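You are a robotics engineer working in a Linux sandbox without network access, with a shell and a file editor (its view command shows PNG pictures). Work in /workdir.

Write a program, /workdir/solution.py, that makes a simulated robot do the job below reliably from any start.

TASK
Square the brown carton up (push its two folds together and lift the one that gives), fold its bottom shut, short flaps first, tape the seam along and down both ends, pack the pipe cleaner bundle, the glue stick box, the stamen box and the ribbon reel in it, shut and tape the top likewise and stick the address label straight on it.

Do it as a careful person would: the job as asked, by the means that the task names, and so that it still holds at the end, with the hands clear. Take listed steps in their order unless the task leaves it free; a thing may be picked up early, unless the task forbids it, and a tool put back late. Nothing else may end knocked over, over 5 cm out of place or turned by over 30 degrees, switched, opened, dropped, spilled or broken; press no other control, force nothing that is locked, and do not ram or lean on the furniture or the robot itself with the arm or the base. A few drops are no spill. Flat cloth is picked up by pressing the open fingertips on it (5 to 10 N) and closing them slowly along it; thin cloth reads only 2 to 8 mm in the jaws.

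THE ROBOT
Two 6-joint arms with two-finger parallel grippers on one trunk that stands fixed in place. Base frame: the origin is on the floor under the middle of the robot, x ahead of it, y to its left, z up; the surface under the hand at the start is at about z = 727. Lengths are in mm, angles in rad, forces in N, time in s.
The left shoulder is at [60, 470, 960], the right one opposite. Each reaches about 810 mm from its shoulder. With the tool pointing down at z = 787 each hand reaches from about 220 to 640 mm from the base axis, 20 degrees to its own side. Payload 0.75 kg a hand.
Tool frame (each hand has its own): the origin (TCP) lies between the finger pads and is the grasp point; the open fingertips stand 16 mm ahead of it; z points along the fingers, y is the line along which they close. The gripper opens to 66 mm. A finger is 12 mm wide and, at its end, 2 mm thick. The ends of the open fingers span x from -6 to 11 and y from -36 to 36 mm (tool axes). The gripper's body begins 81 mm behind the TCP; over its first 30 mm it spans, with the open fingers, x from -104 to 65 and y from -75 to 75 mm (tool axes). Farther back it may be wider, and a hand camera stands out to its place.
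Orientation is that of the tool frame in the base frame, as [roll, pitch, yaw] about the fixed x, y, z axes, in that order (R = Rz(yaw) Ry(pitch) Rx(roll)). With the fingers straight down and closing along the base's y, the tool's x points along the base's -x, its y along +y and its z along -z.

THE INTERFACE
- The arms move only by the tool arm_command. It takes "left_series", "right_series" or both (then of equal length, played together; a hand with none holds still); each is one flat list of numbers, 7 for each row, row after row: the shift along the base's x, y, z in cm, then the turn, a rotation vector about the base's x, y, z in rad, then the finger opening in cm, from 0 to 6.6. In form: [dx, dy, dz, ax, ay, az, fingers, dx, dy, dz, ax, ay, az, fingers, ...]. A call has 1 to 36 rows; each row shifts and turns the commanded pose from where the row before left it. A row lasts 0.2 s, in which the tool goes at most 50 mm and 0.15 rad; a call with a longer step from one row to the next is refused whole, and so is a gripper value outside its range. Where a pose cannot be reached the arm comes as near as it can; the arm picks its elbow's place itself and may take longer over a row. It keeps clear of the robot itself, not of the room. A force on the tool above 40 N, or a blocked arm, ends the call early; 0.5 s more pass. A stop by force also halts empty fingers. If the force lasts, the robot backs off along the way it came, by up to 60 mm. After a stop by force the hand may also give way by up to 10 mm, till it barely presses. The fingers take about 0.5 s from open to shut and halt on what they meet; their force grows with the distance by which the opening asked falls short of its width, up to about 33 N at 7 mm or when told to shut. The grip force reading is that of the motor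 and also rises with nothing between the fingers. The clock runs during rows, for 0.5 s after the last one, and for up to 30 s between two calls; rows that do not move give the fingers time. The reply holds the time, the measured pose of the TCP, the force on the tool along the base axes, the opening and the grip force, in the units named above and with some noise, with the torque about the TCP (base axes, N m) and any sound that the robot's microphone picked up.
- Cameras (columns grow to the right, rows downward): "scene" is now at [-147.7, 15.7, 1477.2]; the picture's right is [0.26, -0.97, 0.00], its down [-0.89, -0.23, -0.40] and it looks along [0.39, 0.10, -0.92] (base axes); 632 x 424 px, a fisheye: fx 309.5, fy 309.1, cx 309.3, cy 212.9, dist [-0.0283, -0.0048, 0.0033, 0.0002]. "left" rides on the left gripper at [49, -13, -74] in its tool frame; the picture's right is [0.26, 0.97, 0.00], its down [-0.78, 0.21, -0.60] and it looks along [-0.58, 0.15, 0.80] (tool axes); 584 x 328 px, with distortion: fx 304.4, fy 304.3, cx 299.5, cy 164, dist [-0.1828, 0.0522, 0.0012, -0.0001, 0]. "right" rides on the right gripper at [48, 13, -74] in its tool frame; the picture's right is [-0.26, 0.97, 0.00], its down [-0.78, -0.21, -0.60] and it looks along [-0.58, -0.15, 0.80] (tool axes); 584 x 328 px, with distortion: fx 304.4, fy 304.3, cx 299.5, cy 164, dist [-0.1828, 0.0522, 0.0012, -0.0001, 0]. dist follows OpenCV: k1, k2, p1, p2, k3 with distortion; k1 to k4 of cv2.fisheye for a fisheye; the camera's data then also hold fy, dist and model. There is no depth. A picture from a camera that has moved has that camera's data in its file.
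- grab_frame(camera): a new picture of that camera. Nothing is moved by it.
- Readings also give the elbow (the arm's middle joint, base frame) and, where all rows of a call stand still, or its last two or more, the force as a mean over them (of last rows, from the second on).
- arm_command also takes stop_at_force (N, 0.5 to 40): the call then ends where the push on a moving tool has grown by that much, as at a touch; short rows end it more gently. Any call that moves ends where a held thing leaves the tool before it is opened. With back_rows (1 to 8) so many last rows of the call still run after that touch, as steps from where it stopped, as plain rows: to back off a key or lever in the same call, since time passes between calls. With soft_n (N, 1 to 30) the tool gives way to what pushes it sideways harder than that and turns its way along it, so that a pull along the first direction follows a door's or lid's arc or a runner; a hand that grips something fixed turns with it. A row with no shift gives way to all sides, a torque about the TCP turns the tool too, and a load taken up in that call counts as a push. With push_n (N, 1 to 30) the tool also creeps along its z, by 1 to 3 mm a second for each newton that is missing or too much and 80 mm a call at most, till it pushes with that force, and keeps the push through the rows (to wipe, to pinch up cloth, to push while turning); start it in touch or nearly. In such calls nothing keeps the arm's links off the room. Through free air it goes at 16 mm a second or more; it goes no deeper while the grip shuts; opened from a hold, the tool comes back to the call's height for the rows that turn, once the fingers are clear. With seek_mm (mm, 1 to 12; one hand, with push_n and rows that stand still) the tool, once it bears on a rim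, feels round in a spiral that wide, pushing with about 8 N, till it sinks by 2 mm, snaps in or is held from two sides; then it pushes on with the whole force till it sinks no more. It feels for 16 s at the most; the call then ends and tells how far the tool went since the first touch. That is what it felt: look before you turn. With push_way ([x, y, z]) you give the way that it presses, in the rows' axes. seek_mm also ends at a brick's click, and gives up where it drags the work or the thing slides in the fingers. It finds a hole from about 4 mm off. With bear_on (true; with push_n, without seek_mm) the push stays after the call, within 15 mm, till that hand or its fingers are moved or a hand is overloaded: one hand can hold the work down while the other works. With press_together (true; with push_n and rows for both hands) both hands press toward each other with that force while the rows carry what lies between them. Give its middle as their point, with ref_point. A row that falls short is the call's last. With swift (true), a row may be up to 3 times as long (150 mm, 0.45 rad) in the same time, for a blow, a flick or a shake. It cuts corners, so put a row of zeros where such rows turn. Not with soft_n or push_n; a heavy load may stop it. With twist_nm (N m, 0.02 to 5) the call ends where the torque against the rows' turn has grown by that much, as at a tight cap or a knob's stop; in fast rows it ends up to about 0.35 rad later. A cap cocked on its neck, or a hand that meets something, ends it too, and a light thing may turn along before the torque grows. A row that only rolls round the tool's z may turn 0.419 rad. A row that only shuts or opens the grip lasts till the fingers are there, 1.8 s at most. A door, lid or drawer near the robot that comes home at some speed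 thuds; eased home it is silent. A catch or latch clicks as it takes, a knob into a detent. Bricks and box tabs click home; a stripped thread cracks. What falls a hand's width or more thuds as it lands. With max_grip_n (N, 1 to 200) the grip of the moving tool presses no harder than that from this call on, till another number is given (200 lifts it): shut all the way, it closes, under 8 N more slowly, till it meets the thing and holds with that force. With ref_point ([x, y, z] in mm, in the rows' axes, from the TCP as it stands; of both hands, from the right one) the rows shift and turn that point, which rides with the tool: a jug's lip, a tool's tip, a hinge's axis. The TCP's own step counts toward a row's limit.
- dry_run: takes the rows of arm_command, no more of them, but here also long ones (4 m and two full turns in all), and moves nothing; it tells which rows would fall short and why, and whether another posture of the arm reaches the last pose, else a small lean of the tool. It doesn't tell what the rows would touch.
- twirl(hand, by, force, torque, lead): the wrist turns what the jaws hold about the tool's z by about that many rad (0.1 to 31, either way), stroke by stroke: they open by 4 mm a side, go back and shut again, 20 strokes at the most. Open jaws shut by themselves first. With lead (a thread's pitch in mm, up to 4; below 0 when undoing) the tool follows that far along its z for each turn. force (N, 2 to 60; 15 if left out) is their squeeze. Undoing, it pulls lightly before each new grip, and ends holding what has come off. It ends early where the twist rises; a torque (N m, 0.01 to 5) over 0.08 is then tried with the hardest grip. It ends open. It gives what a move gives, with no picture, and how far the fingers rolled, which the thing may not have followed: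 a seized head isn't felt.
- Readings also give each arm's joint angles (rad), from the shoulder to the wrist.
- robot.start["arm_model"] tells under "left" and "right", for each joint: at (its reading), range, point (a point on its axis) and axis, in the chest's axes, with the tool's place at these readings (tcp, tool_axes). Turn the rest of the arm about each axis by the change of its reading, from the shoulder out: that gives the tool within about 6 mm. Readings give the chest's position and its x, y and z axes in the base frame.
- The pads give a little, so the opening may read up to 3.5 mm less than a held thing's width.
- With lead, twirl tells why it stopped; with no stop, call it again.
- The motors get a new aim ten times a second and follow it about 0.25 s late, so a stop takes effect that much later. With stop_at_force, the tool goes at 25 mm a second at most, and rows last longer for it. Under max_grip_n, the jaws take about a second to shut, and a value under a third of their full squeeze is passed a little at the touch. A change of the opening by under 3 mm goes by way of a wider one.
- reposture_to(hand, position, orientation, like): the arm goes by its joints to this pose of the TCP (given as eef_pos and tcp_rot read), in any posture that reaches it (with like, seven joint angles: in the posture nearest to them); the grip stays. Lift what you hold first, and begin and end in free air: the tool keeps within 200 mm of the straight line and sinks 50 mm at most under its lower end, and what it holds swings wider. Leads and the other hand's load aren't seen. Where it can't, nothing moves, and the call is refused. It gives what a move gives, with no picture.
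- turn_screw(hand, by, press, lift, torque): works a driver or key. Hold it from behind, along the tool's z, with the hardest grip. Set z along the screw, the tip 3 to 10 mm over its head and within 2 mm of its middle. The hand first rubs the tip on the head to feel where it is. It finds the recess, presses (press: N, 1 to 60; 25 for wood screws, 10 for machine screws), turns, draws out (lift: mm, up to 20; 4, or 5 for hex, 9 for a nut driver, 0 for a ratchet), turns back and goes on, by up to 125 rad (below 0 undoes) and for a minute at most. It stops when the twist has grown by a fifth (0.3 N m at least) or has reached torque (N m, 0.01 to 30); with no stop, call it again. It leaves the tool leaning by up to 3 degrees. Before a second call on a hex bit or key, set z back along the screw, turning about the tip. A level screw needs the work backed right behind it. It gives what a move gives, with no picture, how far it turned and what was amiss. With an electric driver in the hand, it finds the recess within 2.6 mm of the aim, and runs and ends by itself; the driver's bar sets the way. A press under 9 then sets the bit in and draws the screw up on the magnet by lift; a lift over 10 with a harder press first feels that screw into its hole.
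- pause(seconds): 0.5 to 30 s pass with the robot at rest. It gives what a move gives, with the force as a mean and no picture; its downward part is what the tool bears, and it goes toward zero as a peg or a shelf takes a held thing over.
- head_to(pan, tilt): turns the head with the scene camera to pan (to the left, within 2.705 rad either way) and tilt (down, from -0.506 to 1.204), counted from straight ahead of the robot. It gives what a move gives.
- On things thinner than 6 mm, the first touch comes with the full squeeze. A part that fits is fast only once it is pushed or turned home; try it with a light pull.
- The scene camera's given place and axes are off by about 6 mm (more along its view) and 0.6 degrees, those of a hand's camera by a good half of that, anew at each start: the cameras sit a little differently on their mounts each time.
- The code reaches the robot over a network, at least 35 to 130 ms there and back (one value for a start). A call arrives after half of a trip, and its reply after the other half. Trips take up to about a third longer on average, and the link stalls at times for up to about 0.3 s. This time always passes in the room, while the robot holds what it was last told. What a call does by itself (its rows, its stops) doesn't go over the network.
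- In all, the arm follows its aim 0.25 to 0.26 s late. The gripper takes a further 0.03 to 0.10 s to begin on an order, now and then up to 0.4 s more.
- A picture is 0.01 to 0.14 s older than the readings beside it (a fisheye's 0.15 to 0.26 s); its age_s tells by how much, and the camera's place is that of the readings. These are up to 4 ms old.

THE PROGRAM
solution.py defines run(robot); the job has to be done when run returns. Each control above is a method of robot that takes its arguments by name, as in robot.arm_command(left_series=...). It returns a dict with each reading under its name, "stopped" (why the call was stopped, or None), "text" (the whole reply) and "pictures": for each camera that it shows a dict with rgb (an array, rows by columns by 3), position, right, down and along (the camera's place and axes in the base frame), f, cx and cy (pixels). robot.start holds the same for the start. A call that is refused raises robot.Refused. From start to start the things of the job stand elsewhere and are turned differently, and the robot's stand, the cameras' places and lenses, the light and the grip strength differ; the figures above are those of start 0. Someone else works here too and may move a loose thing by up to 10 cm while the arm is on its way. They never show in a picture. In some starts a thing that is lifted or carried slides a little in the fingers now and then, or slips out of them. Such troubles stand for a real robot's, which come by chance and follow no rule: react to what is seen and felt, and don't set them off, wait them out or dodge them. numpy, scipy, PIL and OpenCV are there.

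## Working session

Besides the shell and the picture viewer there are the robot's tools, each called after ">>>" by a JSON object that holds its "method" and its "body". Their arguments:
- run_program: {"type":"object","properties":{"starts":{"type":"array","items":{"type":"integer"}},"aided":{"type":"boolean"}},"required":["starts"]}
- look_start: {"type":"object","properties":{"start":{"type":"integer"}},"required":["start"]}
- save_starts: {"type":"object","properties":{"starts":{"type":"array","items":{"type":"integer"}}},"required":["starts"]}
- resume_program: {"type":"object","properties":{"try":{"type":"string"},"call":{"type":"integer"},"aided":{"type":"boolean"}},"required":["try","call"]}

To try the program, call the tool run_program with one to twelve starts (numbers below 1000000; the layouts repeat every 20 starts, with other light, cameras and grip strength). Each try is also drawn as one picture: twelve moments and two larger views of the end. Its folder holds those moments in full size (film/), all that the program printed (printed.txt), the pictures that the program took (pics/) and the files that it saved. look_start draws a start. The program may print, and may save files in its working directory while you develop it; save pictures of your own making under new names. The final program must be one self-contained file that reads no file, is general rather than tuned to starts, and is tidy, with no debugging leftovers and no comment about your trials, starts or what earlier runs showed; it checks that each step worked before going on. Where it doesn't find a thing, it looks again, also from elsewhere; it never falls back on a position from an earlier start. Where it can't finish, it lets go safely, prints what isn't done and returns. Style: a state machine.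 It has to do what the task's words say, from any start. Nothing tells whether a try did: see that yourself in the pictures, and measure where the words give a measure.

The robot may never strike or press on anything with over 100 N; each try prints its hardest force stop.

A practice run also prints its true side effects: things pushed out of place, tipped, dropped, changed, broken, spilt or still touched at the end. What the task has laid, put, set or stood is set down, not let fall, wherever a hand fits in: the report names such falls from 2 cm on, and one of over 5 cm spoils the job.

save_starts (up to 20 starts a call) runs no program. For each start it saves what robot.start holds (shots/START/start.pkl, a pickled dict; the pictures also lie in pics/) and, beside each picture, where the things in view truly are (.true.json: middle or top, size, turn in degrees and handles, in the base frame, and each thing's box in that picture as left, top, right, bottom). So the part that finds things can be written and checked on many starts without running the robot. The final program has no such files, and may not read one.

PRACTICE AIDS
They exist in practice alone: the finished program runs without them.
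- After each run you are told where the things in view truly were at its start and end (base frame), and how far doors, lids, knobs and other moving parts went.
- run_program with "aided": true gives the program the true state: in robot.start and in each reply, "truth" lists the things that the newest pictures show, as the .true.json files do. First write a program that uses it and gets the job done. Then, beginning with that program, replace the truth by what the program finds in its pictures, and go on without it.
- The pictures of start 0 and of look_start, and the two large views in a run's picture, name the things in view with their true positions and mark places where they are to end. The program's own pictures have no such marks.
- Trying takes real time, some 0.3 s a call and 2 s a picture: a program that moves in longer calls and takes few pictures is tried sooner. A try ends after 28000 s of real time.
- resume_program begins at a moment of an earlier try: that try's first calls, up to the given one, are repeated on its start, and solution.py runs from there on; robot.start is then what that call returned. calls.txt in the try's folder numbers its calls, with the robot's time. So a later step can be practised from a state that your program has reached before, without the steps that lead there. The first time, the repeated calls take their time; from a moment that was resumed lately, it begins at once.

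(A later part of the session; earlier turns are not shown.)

```bash
cd /workdir; ls dev dev/src; wc dev/src/*
```

```text
dev:
all.py
base0.py
bld
cal1.pkl
cal1.py
cal2.py
cal3.py
cal4.py
cal5.py
calall.py
e1.py
e2.py
e3.py
ed.py
fl
harness.py
jt.py
lay.py
lib.py
mk
mock.py
mock2.py
mock3.py
mock_more.py
mont.py
mv.py
new.py
ok_label.py
ok_long.py
ok_short.py
ok_square.py
ok_tape.py
ok_turn.py
plat.py
pr
raw.py
rl.py
src
st.py
t1.py
t2.py
t3.py
t4.py
t4b.py
t5.py
t6.py
tr.py
truth.py
tw.py
vis.py
x1.py
x_collect.py
x_exp.py
x_fine.py
x_job.py

dev/src:
10_base.py
20_rig.py
30_things.py
35_carton.py
40_bench.py
45_items.py
50_fold.py
60_tape.py
80_job.py
   303   1587  12274 dev/src/10_base.py
   234   1398  12021 dev/src/20_rig.py
   256   1566  12925 dev/src/30_things.py
   146    926   7423 dev/src/35_carton.py
   174    967   8595 dev/src/40_bench.py
   152    911   8183 dev/src/45_items.py
   272   1695  14259 dev/src/50_fold.py
   285   1711  14592 dev/src/60_tape.py
   273   1014  11090 dev/src/80_job.py
  2095  11775 101362 total
```

```bash
cd /workdir/dev; cat src/10_base.py src/20_rig.py
```

```text
"""Set up, tape, pack, shut and label a carton with two arms.

The job is a state machine (class Job). Every state looks before it acts and
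checks its result; one that fails is tried again a few times. Lengths are in
mm and forces in N. Joint angles are in rad, all other angles in degrees.
"""
import copy
import itertools
import math
from collections import Counter, namedtuple

import cv2
import numpy as np
from scipy.optimize import least_squares
from scipy.spatial.transform import Rotation


class Trouble(Exception):
    """A step did not work."""


class OutOfReach(Trouble):
    """An arm cannot take a pose."""


class Stopped(Trouble):
    """The robot ended a move early."""


# ---------------------------------------------------------------- geometry

X, Y, Z = np.eye(3)
ZERO = np.zeros(3)
Pose = namedtuple("Pose", "p R grip", defaults=(None,))


def vec(*values):
    return np.array(values, float)


def norm(v):
    return float(np.linalg.norm(v))


def unit(v):
    return np.asarray(v, float) / norm(v)


def sin(degrees):
    return math.sin(math.radians(degrees))


def cos(degrees):
    return math.cos(math.radians(degrees))


def rx(a):
    return np.array([[1, 0, 0], [0, cos(a), -sin(a)], [0, sin(a), cos(a)]])


def ry(a):
    return np.array([[cos(a), 0, sin(a)], [0, 1, 0], [-sin(a), 0, cos(a)]])


def rz(a):
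    return np.array([[cos(a), -sin(a), 0], [sin(a), cos(a), 0], [0, 0, 1]])


def rotvec(matrix):
    return Rotation.from_matrix(matrix).as_rotvec()


def rotmat(vector):
    return cv2.Rodrigues(np.array(vector, float))[0]


def orthogonal(columns):
    u, _, v = np.linalg.svd(np.array(columns, float).T)
    return u @ v


def heading_of(v):
    return math.degrees(math.atan2(v[1], v[0]))


def wrap(angle, period=360):
    return (angle + period / 2) % period - period / 2


def at_height(point, z):
    return vec(point[0], point[1], z)


def lattice(*ranges):
    return np.array(list(itertools.product(*ranges)), float)


def aim(heading, pitch, roll=0):
    """Tool axes for fingers that point to a heading, by pitch below level.
    With no roll the hand's camera is underneath and the jaws close sideways."""
    return rz(heading) @ ry(pitch + 90) @ rz(roll)


def reach(point, axes, grip=None, part=(0, 0, 16)):
    """The pose that brings a part of the hand, by default its tip, to a point."""
    return Pose(np.asarray(point, float) - axes @ part, axes, grip)


def carried(pose, start, end):
    """A pose that rides along with a body from one place to another."""
    turn = end.R @ start.R.T
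    return Pose(end.p + turn @ (pose.p - start.p), turn @ pose.R, pose.grip)


def shifted(pose, shift, grip=None):
    return Pose(pose.p + shift, pose.R, pose.grip if grip is None else grip)


# -------------------------------------------------------------------- arms

HANDS = ("left", "right")
SIDE = {"left": 1, "right": -1}
OPEN = 66
UPPER_ARM, FOREARM, HAND, CRANK = 305.94, 300.0, 199.8, 11.247
LONGEST = 593                    # from shoulder to wrist, with the elbow still bent enough
JOINT_RANGE = np.array([[-3.054, 3.054], [-1.815, 1.262], [0.035, 3.106],
                        [-3.054, 3.054], [-1.833, 2.199], [-3.054, 3.054]])
JOINT_STIFFNESS = vec(43, 265, 227, 78, 37, 10.4) * 1000
JOINT_FRICTION = vec(2.5, 3.7, 6, 3, 4.3, 2.7) / 1000
FRICTION_PER_SAG = vec(0, 0.52, 0.2, 0.2, 0, 0.3)
SAG_PER_LEVER = np.array([[0, 0, 0, 0], [11.6, 13, 0.6, 0], [0, 6, 2, 0],
                          [0, 0, 8, 0], [0, 0, 6.5, 0], [0, 0, 0, -3]]) / 1000
HAND_BODY = np.vstack([lattice((-26, 23), range(-75, 76, 30), (-80, -105)),
                       lattice((65,), (-22, 22), (-72, -110)),
                       lattice((-101,), (-21, 21), (-96,)), lattice((-111,), (-21, 21), (-117, -135)),
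                       lattice((-25, 25), (-28, 28), (-200,))])
FINGER = np.vstack([lattice((-5, 11), (-1, 4), (17,)), lattice((-10, 20), (1, 17), (-20,)),
                    lattice((-15, 29), (3, 27), (-50,)), lattice((-5, 29), (4, 28), (-75,))])
NOTHING = np.zeros((0, 3))


def hand_points(pose, cargo=NOTHING):
    """Points on the outside of a hand, and of what it holds."""
    finger = FINGER + Y * (OPEN if pose.grip is None else pose.grip) / 2
    finger = np.linspace(finger[:-4], finger[4:], 4).reshape(-1, 3)
    return pose.p + np.vstack([finger, finger * (1, -1, 1), HAND_BODY, cargo]) @ pose.R.T


class Arm:
    """One arm's kinematics and calibration, and what it was last told."""

    def __init__(self, name, shoulder):
        side = SIDE[name]
        self.name = name
        self.shoulder = shoulder
        self.signs = vec(-side, 1, 1, -side, 1, -side)
        self.offset = np.zeros(6)        # true joint angles less their readings
        self.mount = None                # the hand camera's pose in the tool frame
        self.readings = np.zeros(6)
        self.drive = np.zeros(6)         # the way each joint last turned, -1 to 1
        self.command, self.goal = None, Pose(ZERO, np.eye(3), OPEN)
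        self.trims = 0
        self.push = ZERO
        self.carry()

    def carry(self, cargo=NOTHING, weight=0.0, middle=ZERO, tip=(0, 0, 16)):
        """Set the load: its outline, weight and middle, and the point of it that presses."""
        self.cargo, self.weight, self.middle, self.tip = cargo, weight, middle, vec(*tip)

    @property
    def loaded(self):
        return len(self.cargo) > 0

    def chain(self, joints):
        """Joint axes, a point on each of them, and the tool's axes."""
        q = np.degrees(joints * self.signs)
        base = rz(q[0])
        elbow = self.shoulder + base @ ry(q[1] + CRANK) @ Z * UPPER_ARM
        fore = base @ ry(q[1] + q[2] - 90)
        wrist = elbow + fore[:, 0] * FOREARM
        hand = fore @ rx(q[3]) @ ry(q[4])
        axes = np.array([Z, base[:, 1], base[:, 1], fore[:, 0], hand[:, 1], hand[:, 0]])
        points = np.array([self.shoulder, self.shoulder, elbow, wrist, wrist, wrist])
        return axes * self.signs[:, None], points, hand @ rx(q[5]) @ ry(90)

    def forward(self, joints):
        _, points, tool = self.chain(joints)
        return Pose(points[-1] + tool[:, 2] * HAND, tool)

    def stretch(self, pose):
        return norm(pose.p - pose.R[:, 2] * HAND - self.shoulder)

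    def inverse(self, pose, near=None, bend=1):
        """Joint angles for a pose: nearest to near, else with the wrist bent forward (1) or back."""
        wrist = pose.p - pose.R[:, 2] * HAND - self.shoulder
        span = norm(wrist)
        if not 100 < span < UPPER_ARM + FOREARM - 1:
            raise OutOfReach(f"the {self.name} arm does not reach {pose.p.round()}")
        rise = math.acos((UPPER_ARM**2 + span**2 - FOREARM**2) / (2 * UPPER_ARM * span))
        crook = math.acos((UPPER_ARM**2 + FOREARM**2 - span**2) / (2 * UPPER_ARM * FOREARM))
        swing = heading_of(wrist)
        lift = math.degrees(math.acos(wrist[2] / span) - rise) - CRANK
        elbow = 180 - math.degrees(crook) + CRANK
        m = (rz(swing) @ ry(lift + elbow - 90)).T @ pose.R @ ry(-90)
        ways = [self.signs * [*np.radians([swing, lift, elbow]),
                              math.atan2(s * m[1, 0], -s * m[2, 0]),
                              s * math.acos(np.clip(m[0, 0], -1, 1)),
                              math.atan2(s * m[0, 1], s * m[0, 2])] for s in (bend, -bend)]
        return ways[0] if near is None else min(ways, key=lambda q: abs(q - near).max())

    def slack(self, joints):
        read = joints - self.offset
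        return min((read - JOINT_RANGE[:, 0]).min(), (JOINT_RANGE[:, 1] - read).min())

    def can_reach(self, *poses, stretch=LONGEST):
        return all(110 < self.stretch(pose) < stretch and self.slack(self.inverse(pose)) > 0.06
                   for pose in poses)

    def pose(self):
        return self.forward(self.readings + self.offset)

    def lead(self, joints, drive, push):
        """How far the soft joints have to be told beyond the angles wanted, to
        make up for their sag and friction and for the load, and to push."""
        axes, points, tool = self.chain(joints)
        links = np.array([(points[2] - points[0]) / UPPER_ARM,
                          (points[3] - points[2]) / FOREARM, tool[:, 2], tool[:, 0]])
        levers = np.outer(axes[:, 1], links[:, 0]) - np.outer(axes[:, 0], links[:, 1])
        sag = (levers * SAG_PER_LEVER).sum(1)
        friction = JOINT_FRICTION + abs(sag) * FRICTION_PER_SAG
        tcp = points[-1] + tool[:, 2] * HAND
        torque = (np.cross(axes, tcp + tool @ self.tip - points) @ push
                  + np.cross(axes, tcp + tool @ self.middle - points) @ Z * self.weight)
        return 0.85 * friction * drive - sag + torque / JOINT_STIFFNESS

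    def resync(self):
        """Work out from the readings what the arm is being told."""
        self.push, self.trims, self.goal = ZERO, 0, self.pose()._replace(grip=self.goal.grip)
        self.command = self.forward(self.readings + self.lead(self.readings, self.drive, ZERO))

    def trim(self):
        """After a move through free air, learn from what is left of the way."""
        gain = max(0.3, 0.9 / (1 + self.trims))
        now = self.pose()
        self.trims += 1
        self.command = Pose(self.command.p + gain * (now.p - self.goal.p),
                            rotmat(gain * rotvec(now.R @ self.goal.R.T)) @ self.command.R)

    def row(self, pose, joints, before, push):
        """The row of arm_command that takes the hand one step on, to a true pose."""
        self.drive = np.clip(self.drive + (joints - before) / 0.004, -1, 1)
        told = self.forward(joints - self.offset + self.lead(joints, self.drive, push))
        shift, turn = told.p - self.command.p, rotvec(told.R @ self.command.R.T)
        shift *= 49 / max(49, norm(shift))
        turn *= 0.148 / max(0.148, norm(turn))
        self.command = Pose(self.command.p + shift, rotmat(turn) @ self.command.R)
        self.goal, self.push = pose, push
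        return [float(v) for v in (*shift / 10, *turn, min(pose.grip / 10, 6.6))]

    def points(self, pose):
        """Points on the hand, on what it holds and under the forearm."""
        axes, joints, _ = self.chain(self.inverse(pose))
        forearm = np.linspace(joints[2], joints[3], 8)[2:, None] + np.outer((-28, 28), axes[1]) - 28 * Z
        return np.vstack([hand_points(pose, self.cargo), *forearm])

    def lowest(self, pose):
        return hand_points(pose, self.cargo)[:, 2].min()

    def leaned(self, pose):
        """A pose, leant by up to 12 degrees about its tip if it is at the edge of reach."""
        tip = pose.p + 16 * pose.R[:, 2]
        for _ in range(52):
            if self.stretch(pose) < LONGEST:
                break
            turn = rotmat(0.004 * unit(np.cross(pose.R[:, 2], tip - self.shoulder)))
            pose = reach(tip, turn @ pose.R, pose.grip)
        return pose

    def raised(self, pose, level):
        """A pose lifted till the hand is above a level, and drawn in if that is out of reach."""
        pose = shifted(pose, Z * max(0, level - self.lowest(pose)))
        while self.stretch(pose) > LONGEST:
            wrist = pose.p - pose.R[:, 2] * HAND
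            pose = shifted(pose, 4 * unit(at_height(self.shoulder + 240 * X - wrist, 0)))
        return pose

    def swing(self, start, target, count, bend):
        """Poses to a target with the wrist's joints turning evenly and the wrist on a
        straight line, raised where the hand would dip under its two ends."""
        first, last = self.inverse(start, self.readings), self.inverse(target, bend=bend)
        poses = []
        for share in np.linspace(0, 1, count + 1)[1:]:
            ends = ((1 - share, start), (share, target))
            axes = self.forward(first + share * (last - first)).R
            wrist = sum(k * (end.p - end.R[:, 2] * HAND) for k, end in ends)
            joints = self.inverse(Pose(wrist + axes[:, 2] * HAND, axes))
            joints[3:] = (first + share * (last - first))[3:]
            floor = sum(k * self.lowest(end) for k, end in ends) - 3
            while (self.lowest(pose := self.forward(joints)._replace(grip=target.grip)) < floor
                   and joints[1] > -1.5):
                joints[1] -= 0.01
            poses.append(pose)
        return poses
# ----------------------------------------------------------------- cameras

# Colours as log(red / green), log(blue / green) and log(green / the table's green).
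PALETTE = [("brown", 0.2, -0.32, 0.0), ("brown", 0.2, -0.28, -0.7), ("orange", 0.42, -0.78, -0.2),
           ("slate", -0.22, 0.21, -0.4), ("blue", -0.42, 0.34, -0.2), ("blue", -0.8, 0.42, -0.2),
           ("pale", -0.2, 0.16, 0.35), ("lilac", 0.11, 0.24, 0.1), ("pink", 0.27, 0.11, 0.1),
           ("red", 0.8, 0.1, -0.7), ("white", 0.0, 0.0, 0.5), ("dark", -0.04, 0.04, -0.6),
           ("green", -0.3, -0.15, -0.3)]


class Camera:
    """A picture with the place and the lens of the camera that took it."""

    def __init__(self, picture):
        self.p = vec(*picture["position"])
        self.R = orthogonal([picture["right"], picture["down"], picture["along"]])
        self.given = Pose(self.p, self.R)
        self.focal = vec(picture["f"], picture["fy"])
        self.centre = vec(picture["cx"], picture["cy"])
        self.lens = vec(*picture["dist"])
        self.fisheye = picture["model"] == "fisheye"
        self.rgb = np.asarray(picture["rgb"], np.float32)
        self.clear = np.ones(self.rgb.shape[:2], np.float32)   # 0 where the robot is in the way
        smooth = cv2.GaussianBlur(self.rgb, (0, 0), 0.7)
        self.slopes = np.dstack(np.gradient(smooth[..., ::2], axis=(1, 0)))
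        logs = np.log(smooth + 8)
        tint = np.dstack([logs[..., 0] - logs[..., 1], logs[..., 2] - logs[..., 1], logs[..., 1]])
        brown = (abs(tint[..., 0] - 0.2) < 0.13) & (abs(tint[..., 1] + 0.32) < 0.14)
        usual = np.median(tint[brown], axis=0) if brown.mean() > 0.03 else vec(0.2, -0.32, 4.9)
        self.tint = (tint - usual + PALETTE[0][1:]).astype(np.float32)
        self.classes = np.argmin([((self.tint - entry[1:]) ** 2) @ (1, 1, 0.03)
                                  for entry in PALETTE], axis=0)

    def colour(self, names):
        """1 where the picture has one of these colours, else 0."""
        return np.float32([entry[0] in names.split() for entry in PALETTE])[self.classes] * self.clear

    def placed(self, position, axes):
        other = copy.copy(self)
        other.p, other.R = position, axes
        return other

    def project(self, points):
        v = (np.asarray(points, float) - self.p) @ self.R
        k = self.lens
        if self.fisheye:
            r = np.hypot(v[..., 0], v[..., 1]) + 1e-9
            t = np.arctan2(r, v[..., 2])
            flat = v[..., :2] * (t * np.polyval([*k[::-1], 1], t * t) / r)[..., None]
        else:
            depth = np.maximum(v[..., 2], 0.3 * np.hypot(v[..., 0], v[..., 1]) + 1e-9)
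            x, y = v[..., 0] / depth, v[..., 1] / depth
            r2 = x * x + y * y
            scale = 1 + r2 * (k[0] + r2 * (k[1] + r2 * k[4]))
            flat = np.stack([x * scale + 2 * k[2] * x * y + k[3] * (r2 + 2 * x * x),
                             y * scale + 2 * k[3] * x * y + k[2] * (r2 + 2 * y * y)], -1)
        return flat * self.focal + self.centre

    def hide(self, corners):
        """Mark what a convex body covers in the picture."""
        points = np.linspace(corners[:, None], corners[None], 7).reshape(-1, 3)
        v = (points - self.p) @ self.R
        points = points[v[:, 2] > 0.45 * np.hypot(v[:, 0], v[:, 1])]
        if len(points):
            hull = cv2.convexHull(self.project(points).astype(np.int32))
            cv2.fillConvexPoly(self.clear, hull, 0)
            cv2.polylines(self.clear, [hull], True, 0, 3 if self.fisheye else 21)


def sample(image, pixels):
    """The image's values at any array of pixel positions; zero outside it."""
    pixels = np.asarray(pixels, np.float32)
    count = pixels[..., 0].size
    grid = np.resize(pixels, (count // 1024 + 1, min(count, 1024), 2))
    values = cv2.remap(image, grid, None, cv2.INTER_LINEAR)
    return values.reshape(-1, *image.shape[2:])[:count].reshape(*pixels.shape[:-1],
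                                                                *image.shape[2:])


# ------------------------------------------------------------------- robot

PLATFORM = lattice((-100, 176), (-610, 610), (770, 828))          # the slab that the arms stand on
BALL = np.array([unit(v) for v in itertools.product((-1, 0, 1), repeat=3) if sum(map(abs, v)) % 2])


class Rig:
    """The robot, moved by where its hands truly are."""

    def __init__(self, robot):
        self.robot = robot
        self.reply = robot.start
        self.heard = []
        self.scene_shift, self.scene_turn = ZERO, np.eye(3)
        chest = vec(*self.reply["chest position"]).round()
        self.arms = {hand: Arm(hand, chest + (60, 470 * SIDE[hand], 0)) for hand in HANDS}
        self.take(self.reply)
        for hand, arm in self.arms.items():
            arm.resync()
            camera = Camera(robot.start["pictures"][hand])
            arm.mount = Pose((camera.p - arm.goal.p) @ arm.goal.R, arm.goal.R.T @ camera.R)

    def take(self, reply):
        self.reply = reply
        for hand, arm in self.arms.items():
            arm.readings = np.delete(vec(*reply[hand + "_joint angles"]), 2)
        for line in reply.get("text", "").splitlines():
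            if line.startswith("heard:"):
                self.heard += line[6:].replace(",", " ").split()

    def width(self, hand):
        return self.reply[hand + "_grip_width"]

    def miss(self, hand):
        """From where a hand's tip was sent to where it is."""
        arm = self.arms[hand]
        now = arm.pose()
        return now.p - arm.goal.p + (now.R - arm.goal.R) @ arm.tip

    def move(self, paths, step=35, turn=0.11, rows=1, hold=0, push=None, trim=False, **options):
        """Lead hands through poses on straight lines, by step mm and turn rad a row
        at most. push gives the force that a hand builds up on the way."""
        paths = {hand: [way] if isinstance(way, Pose) else way for hand, way in paths.items()}
        steps = self._steps(self._divide(paths, step, turn, rows), push or {}, hold)
        for start in range(0, max(map(len, steps.values())), 36):
            series = {hand + "_series": [v for s in some[start:start + 36]
                                         for v in self.arms[hand].row(*s)]
                      for hand, some in steps.items()}
            self.take(self.robot.arm_command(**series, **options))
            if self.reply["stopped"] or "out of reach" in self.reply["text"]:
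                self._halt(paths, self.reply["stopped"] or "an arm fell short of a pose")
        if trim:
            if max(norm(self.miss(hand)) for hand in paths) > 45:
                self._halt(paths, "a hand did not get to where it was sent")
            for hand in paths:
                self.arms[hand].trim()

    def _halt(self, hands, why):
        for hand in hands:
            self.arms[hand].resync()
        raise Stopped(why)

    def _steps(self, plans, push, hold):
        """For each hand and row the pose, the joints' angles after and before it, and the
        push. Rows are put in where a joint would have to turn too fast."""
        joints = {}
        for hand, plan in plans.items():
            arm = self.arms[hand]
            way = joints[hand] = [arm.inverse(arm.goal, arm.readings)]
            for pose in plan:
                way.append(arm.inverse(pose, way[-1]))
                if arm.slack(way[-1]) < min(0.02, arm.slack(way[0])) or abs(way[-1] - way[-2]).max() > math.pi:
                    raise OutOfReach(f"the {hand} arm would run into a joint's stop")
        counts = 1 + abs(np.diff(np.hstack(list(joints.values())), axis=0)).max(1) // 0.24
        steps = {hand: [] for hand in plans}
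        for hand, plan in plans.items():
            before, way = self.arms[hand].push, joints[hand]
            forces = np.linspace(before, push.get(hand, before), len(way))[1:]
            for pose, first, last, force, count in zip(plan, way, way[1:], forces, counts):
                between = np.linspace(first, last, int(count) + 1)
                steps[hand] += [(pose, b, a, force) for a, b in zip(between, between[1:])]
            steps[hand] += [(plan[-1], way[-1], way[-1], forces[-1])] * hold
        return steps

    def _divide(self, paths, step, turn, rows):
        """One pose a row for each hand, all hands passing their n-th pose together."""
        plans = {hand: [self.arms[hand].goal] for hand in paths}
        for n in range(max(map(len, paths.values()))):
            legs = {hand: (plans[hand][-1], way[min(n, len(way) - 1)])
                    for hand, way in paths.items()}
            count = math.ceil(max(max(rows, norm(b.p - a.p) / step, norm(rotvec(b.R @ a.R.T)) / turn)
                                  for a, b in legs.values()))
            for hand, (a, b) in legs.items():
                grip = a.grip if b.grip is None else b.grip
                about = rotvec(b.R @ a.R.T)
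                plans[hand] += [Pose(a.p + k * (b.p - a.p), rotmat(k * about) @ a.R, grip)
                                for k in np.linspace(0, 1, count + 1)[1:]]
        return {hand: list(map(self.arms[hand].leaned, plan[1:])) for hand, plan in plans.items()}

    def travel(self, targets, bend=1, pace=0.125, **options):
        """Bring hands to other postures through free air."""
        arms = {hand: self.arms[hand] for hand in targets}
        count = 1
        for hand, arm in arms.items():
            way = [arm.goal] + arm.swing(arm.goal, targets[hand], 8, bend)
            for a, b in zip(way, way[1:]):
                count = max(count, 8 * norm(rotvec(b.R @ a.R.T)) / pace,
                            8 * norm(b.p - a.p) / (330 * pace))
            change = arm.inverse(targets[hand], bend=bend) - arm.readings
            count = max(count, abs(change).max() / (1.5 * pace))
        self.move({hand: arm.swing(arm.goal, targets[hand], math.ceil(count), bend)
                   for hand, arm in arms.items()}, step=48, turn=0.145, trim=True, **options)

    def lower(self, hand, pose, force=0):
        """Bring a hand down on something, slowly at the end, and press on it."""
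        self.move({hand: shifted(pose, Z * 10)}, step=16)
        self.move({hand: pose}, rows=4 + round(force / 3), push={hand: -force * Z})

    def release(self, hand, by):
        """Stop pressing, and open the jaws a little."""
        arm = self.arms[hand]
        arm.carry()
        self.move({hand: arm.goal._replace(grip=min(OPEN, self.width(hand) + by))}, hold=3,
                  push={hand: ZERO})

    def back_off(self, hand, distance):
        goal = self.arms[hand].goal
        self.move({hand: shifted(goal, -distance * goal.R[:, 2])}, step=20, push={hand: ZERO})

    def locate(self, name, camera, readings=None):
        """The camera put where it truly was when its arm had these readings."""
        if name == "scene":
            return camera.placed(camera.given.p + self.scene_shift, self.scene_turn @ camera.given.R)
        arm = self.arms[name]
        tool = arm.forward((arm.readings if readings is None else readings) + arm.offset)
        return camera.placed(tool.p + tool.R @ arm.mount.p, tool.R @ arm.mount.R)

    def picture(self, name):
        """A new picture, with the camera where it truly is and the robot masked out."""
        camera = self.locate(name, Camera(self.robot.grab_frame(camera=name)["pictures"][name]))
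        for y in np.linspace(-0.9, 0.9, 10):
            camera.hide(PLATFORM * (1, 0.1, 1) + Y * y * PLATFORM[-1, 1])
        for hand, arm in self.arms.items():
            tool = arm.pose()
            for side in (1, -1):
                finger = (FINGER + Y * self.width(hand) / 2) * (1, side, 1)
                camera.hide(tool.p + finger @ tool.R.T)
            if hand != name:
                camera.hide(tool.p + HAND_BODY @ tool.R.T)
                joints = arm.chain(arm.readings + arm.offset)[1]
                for ends in (joints[1:3], joints[2:4]):
                    camera.hide((ends[:, None] + 42 * BALL).reshape(-1, 3))
        return camera
```

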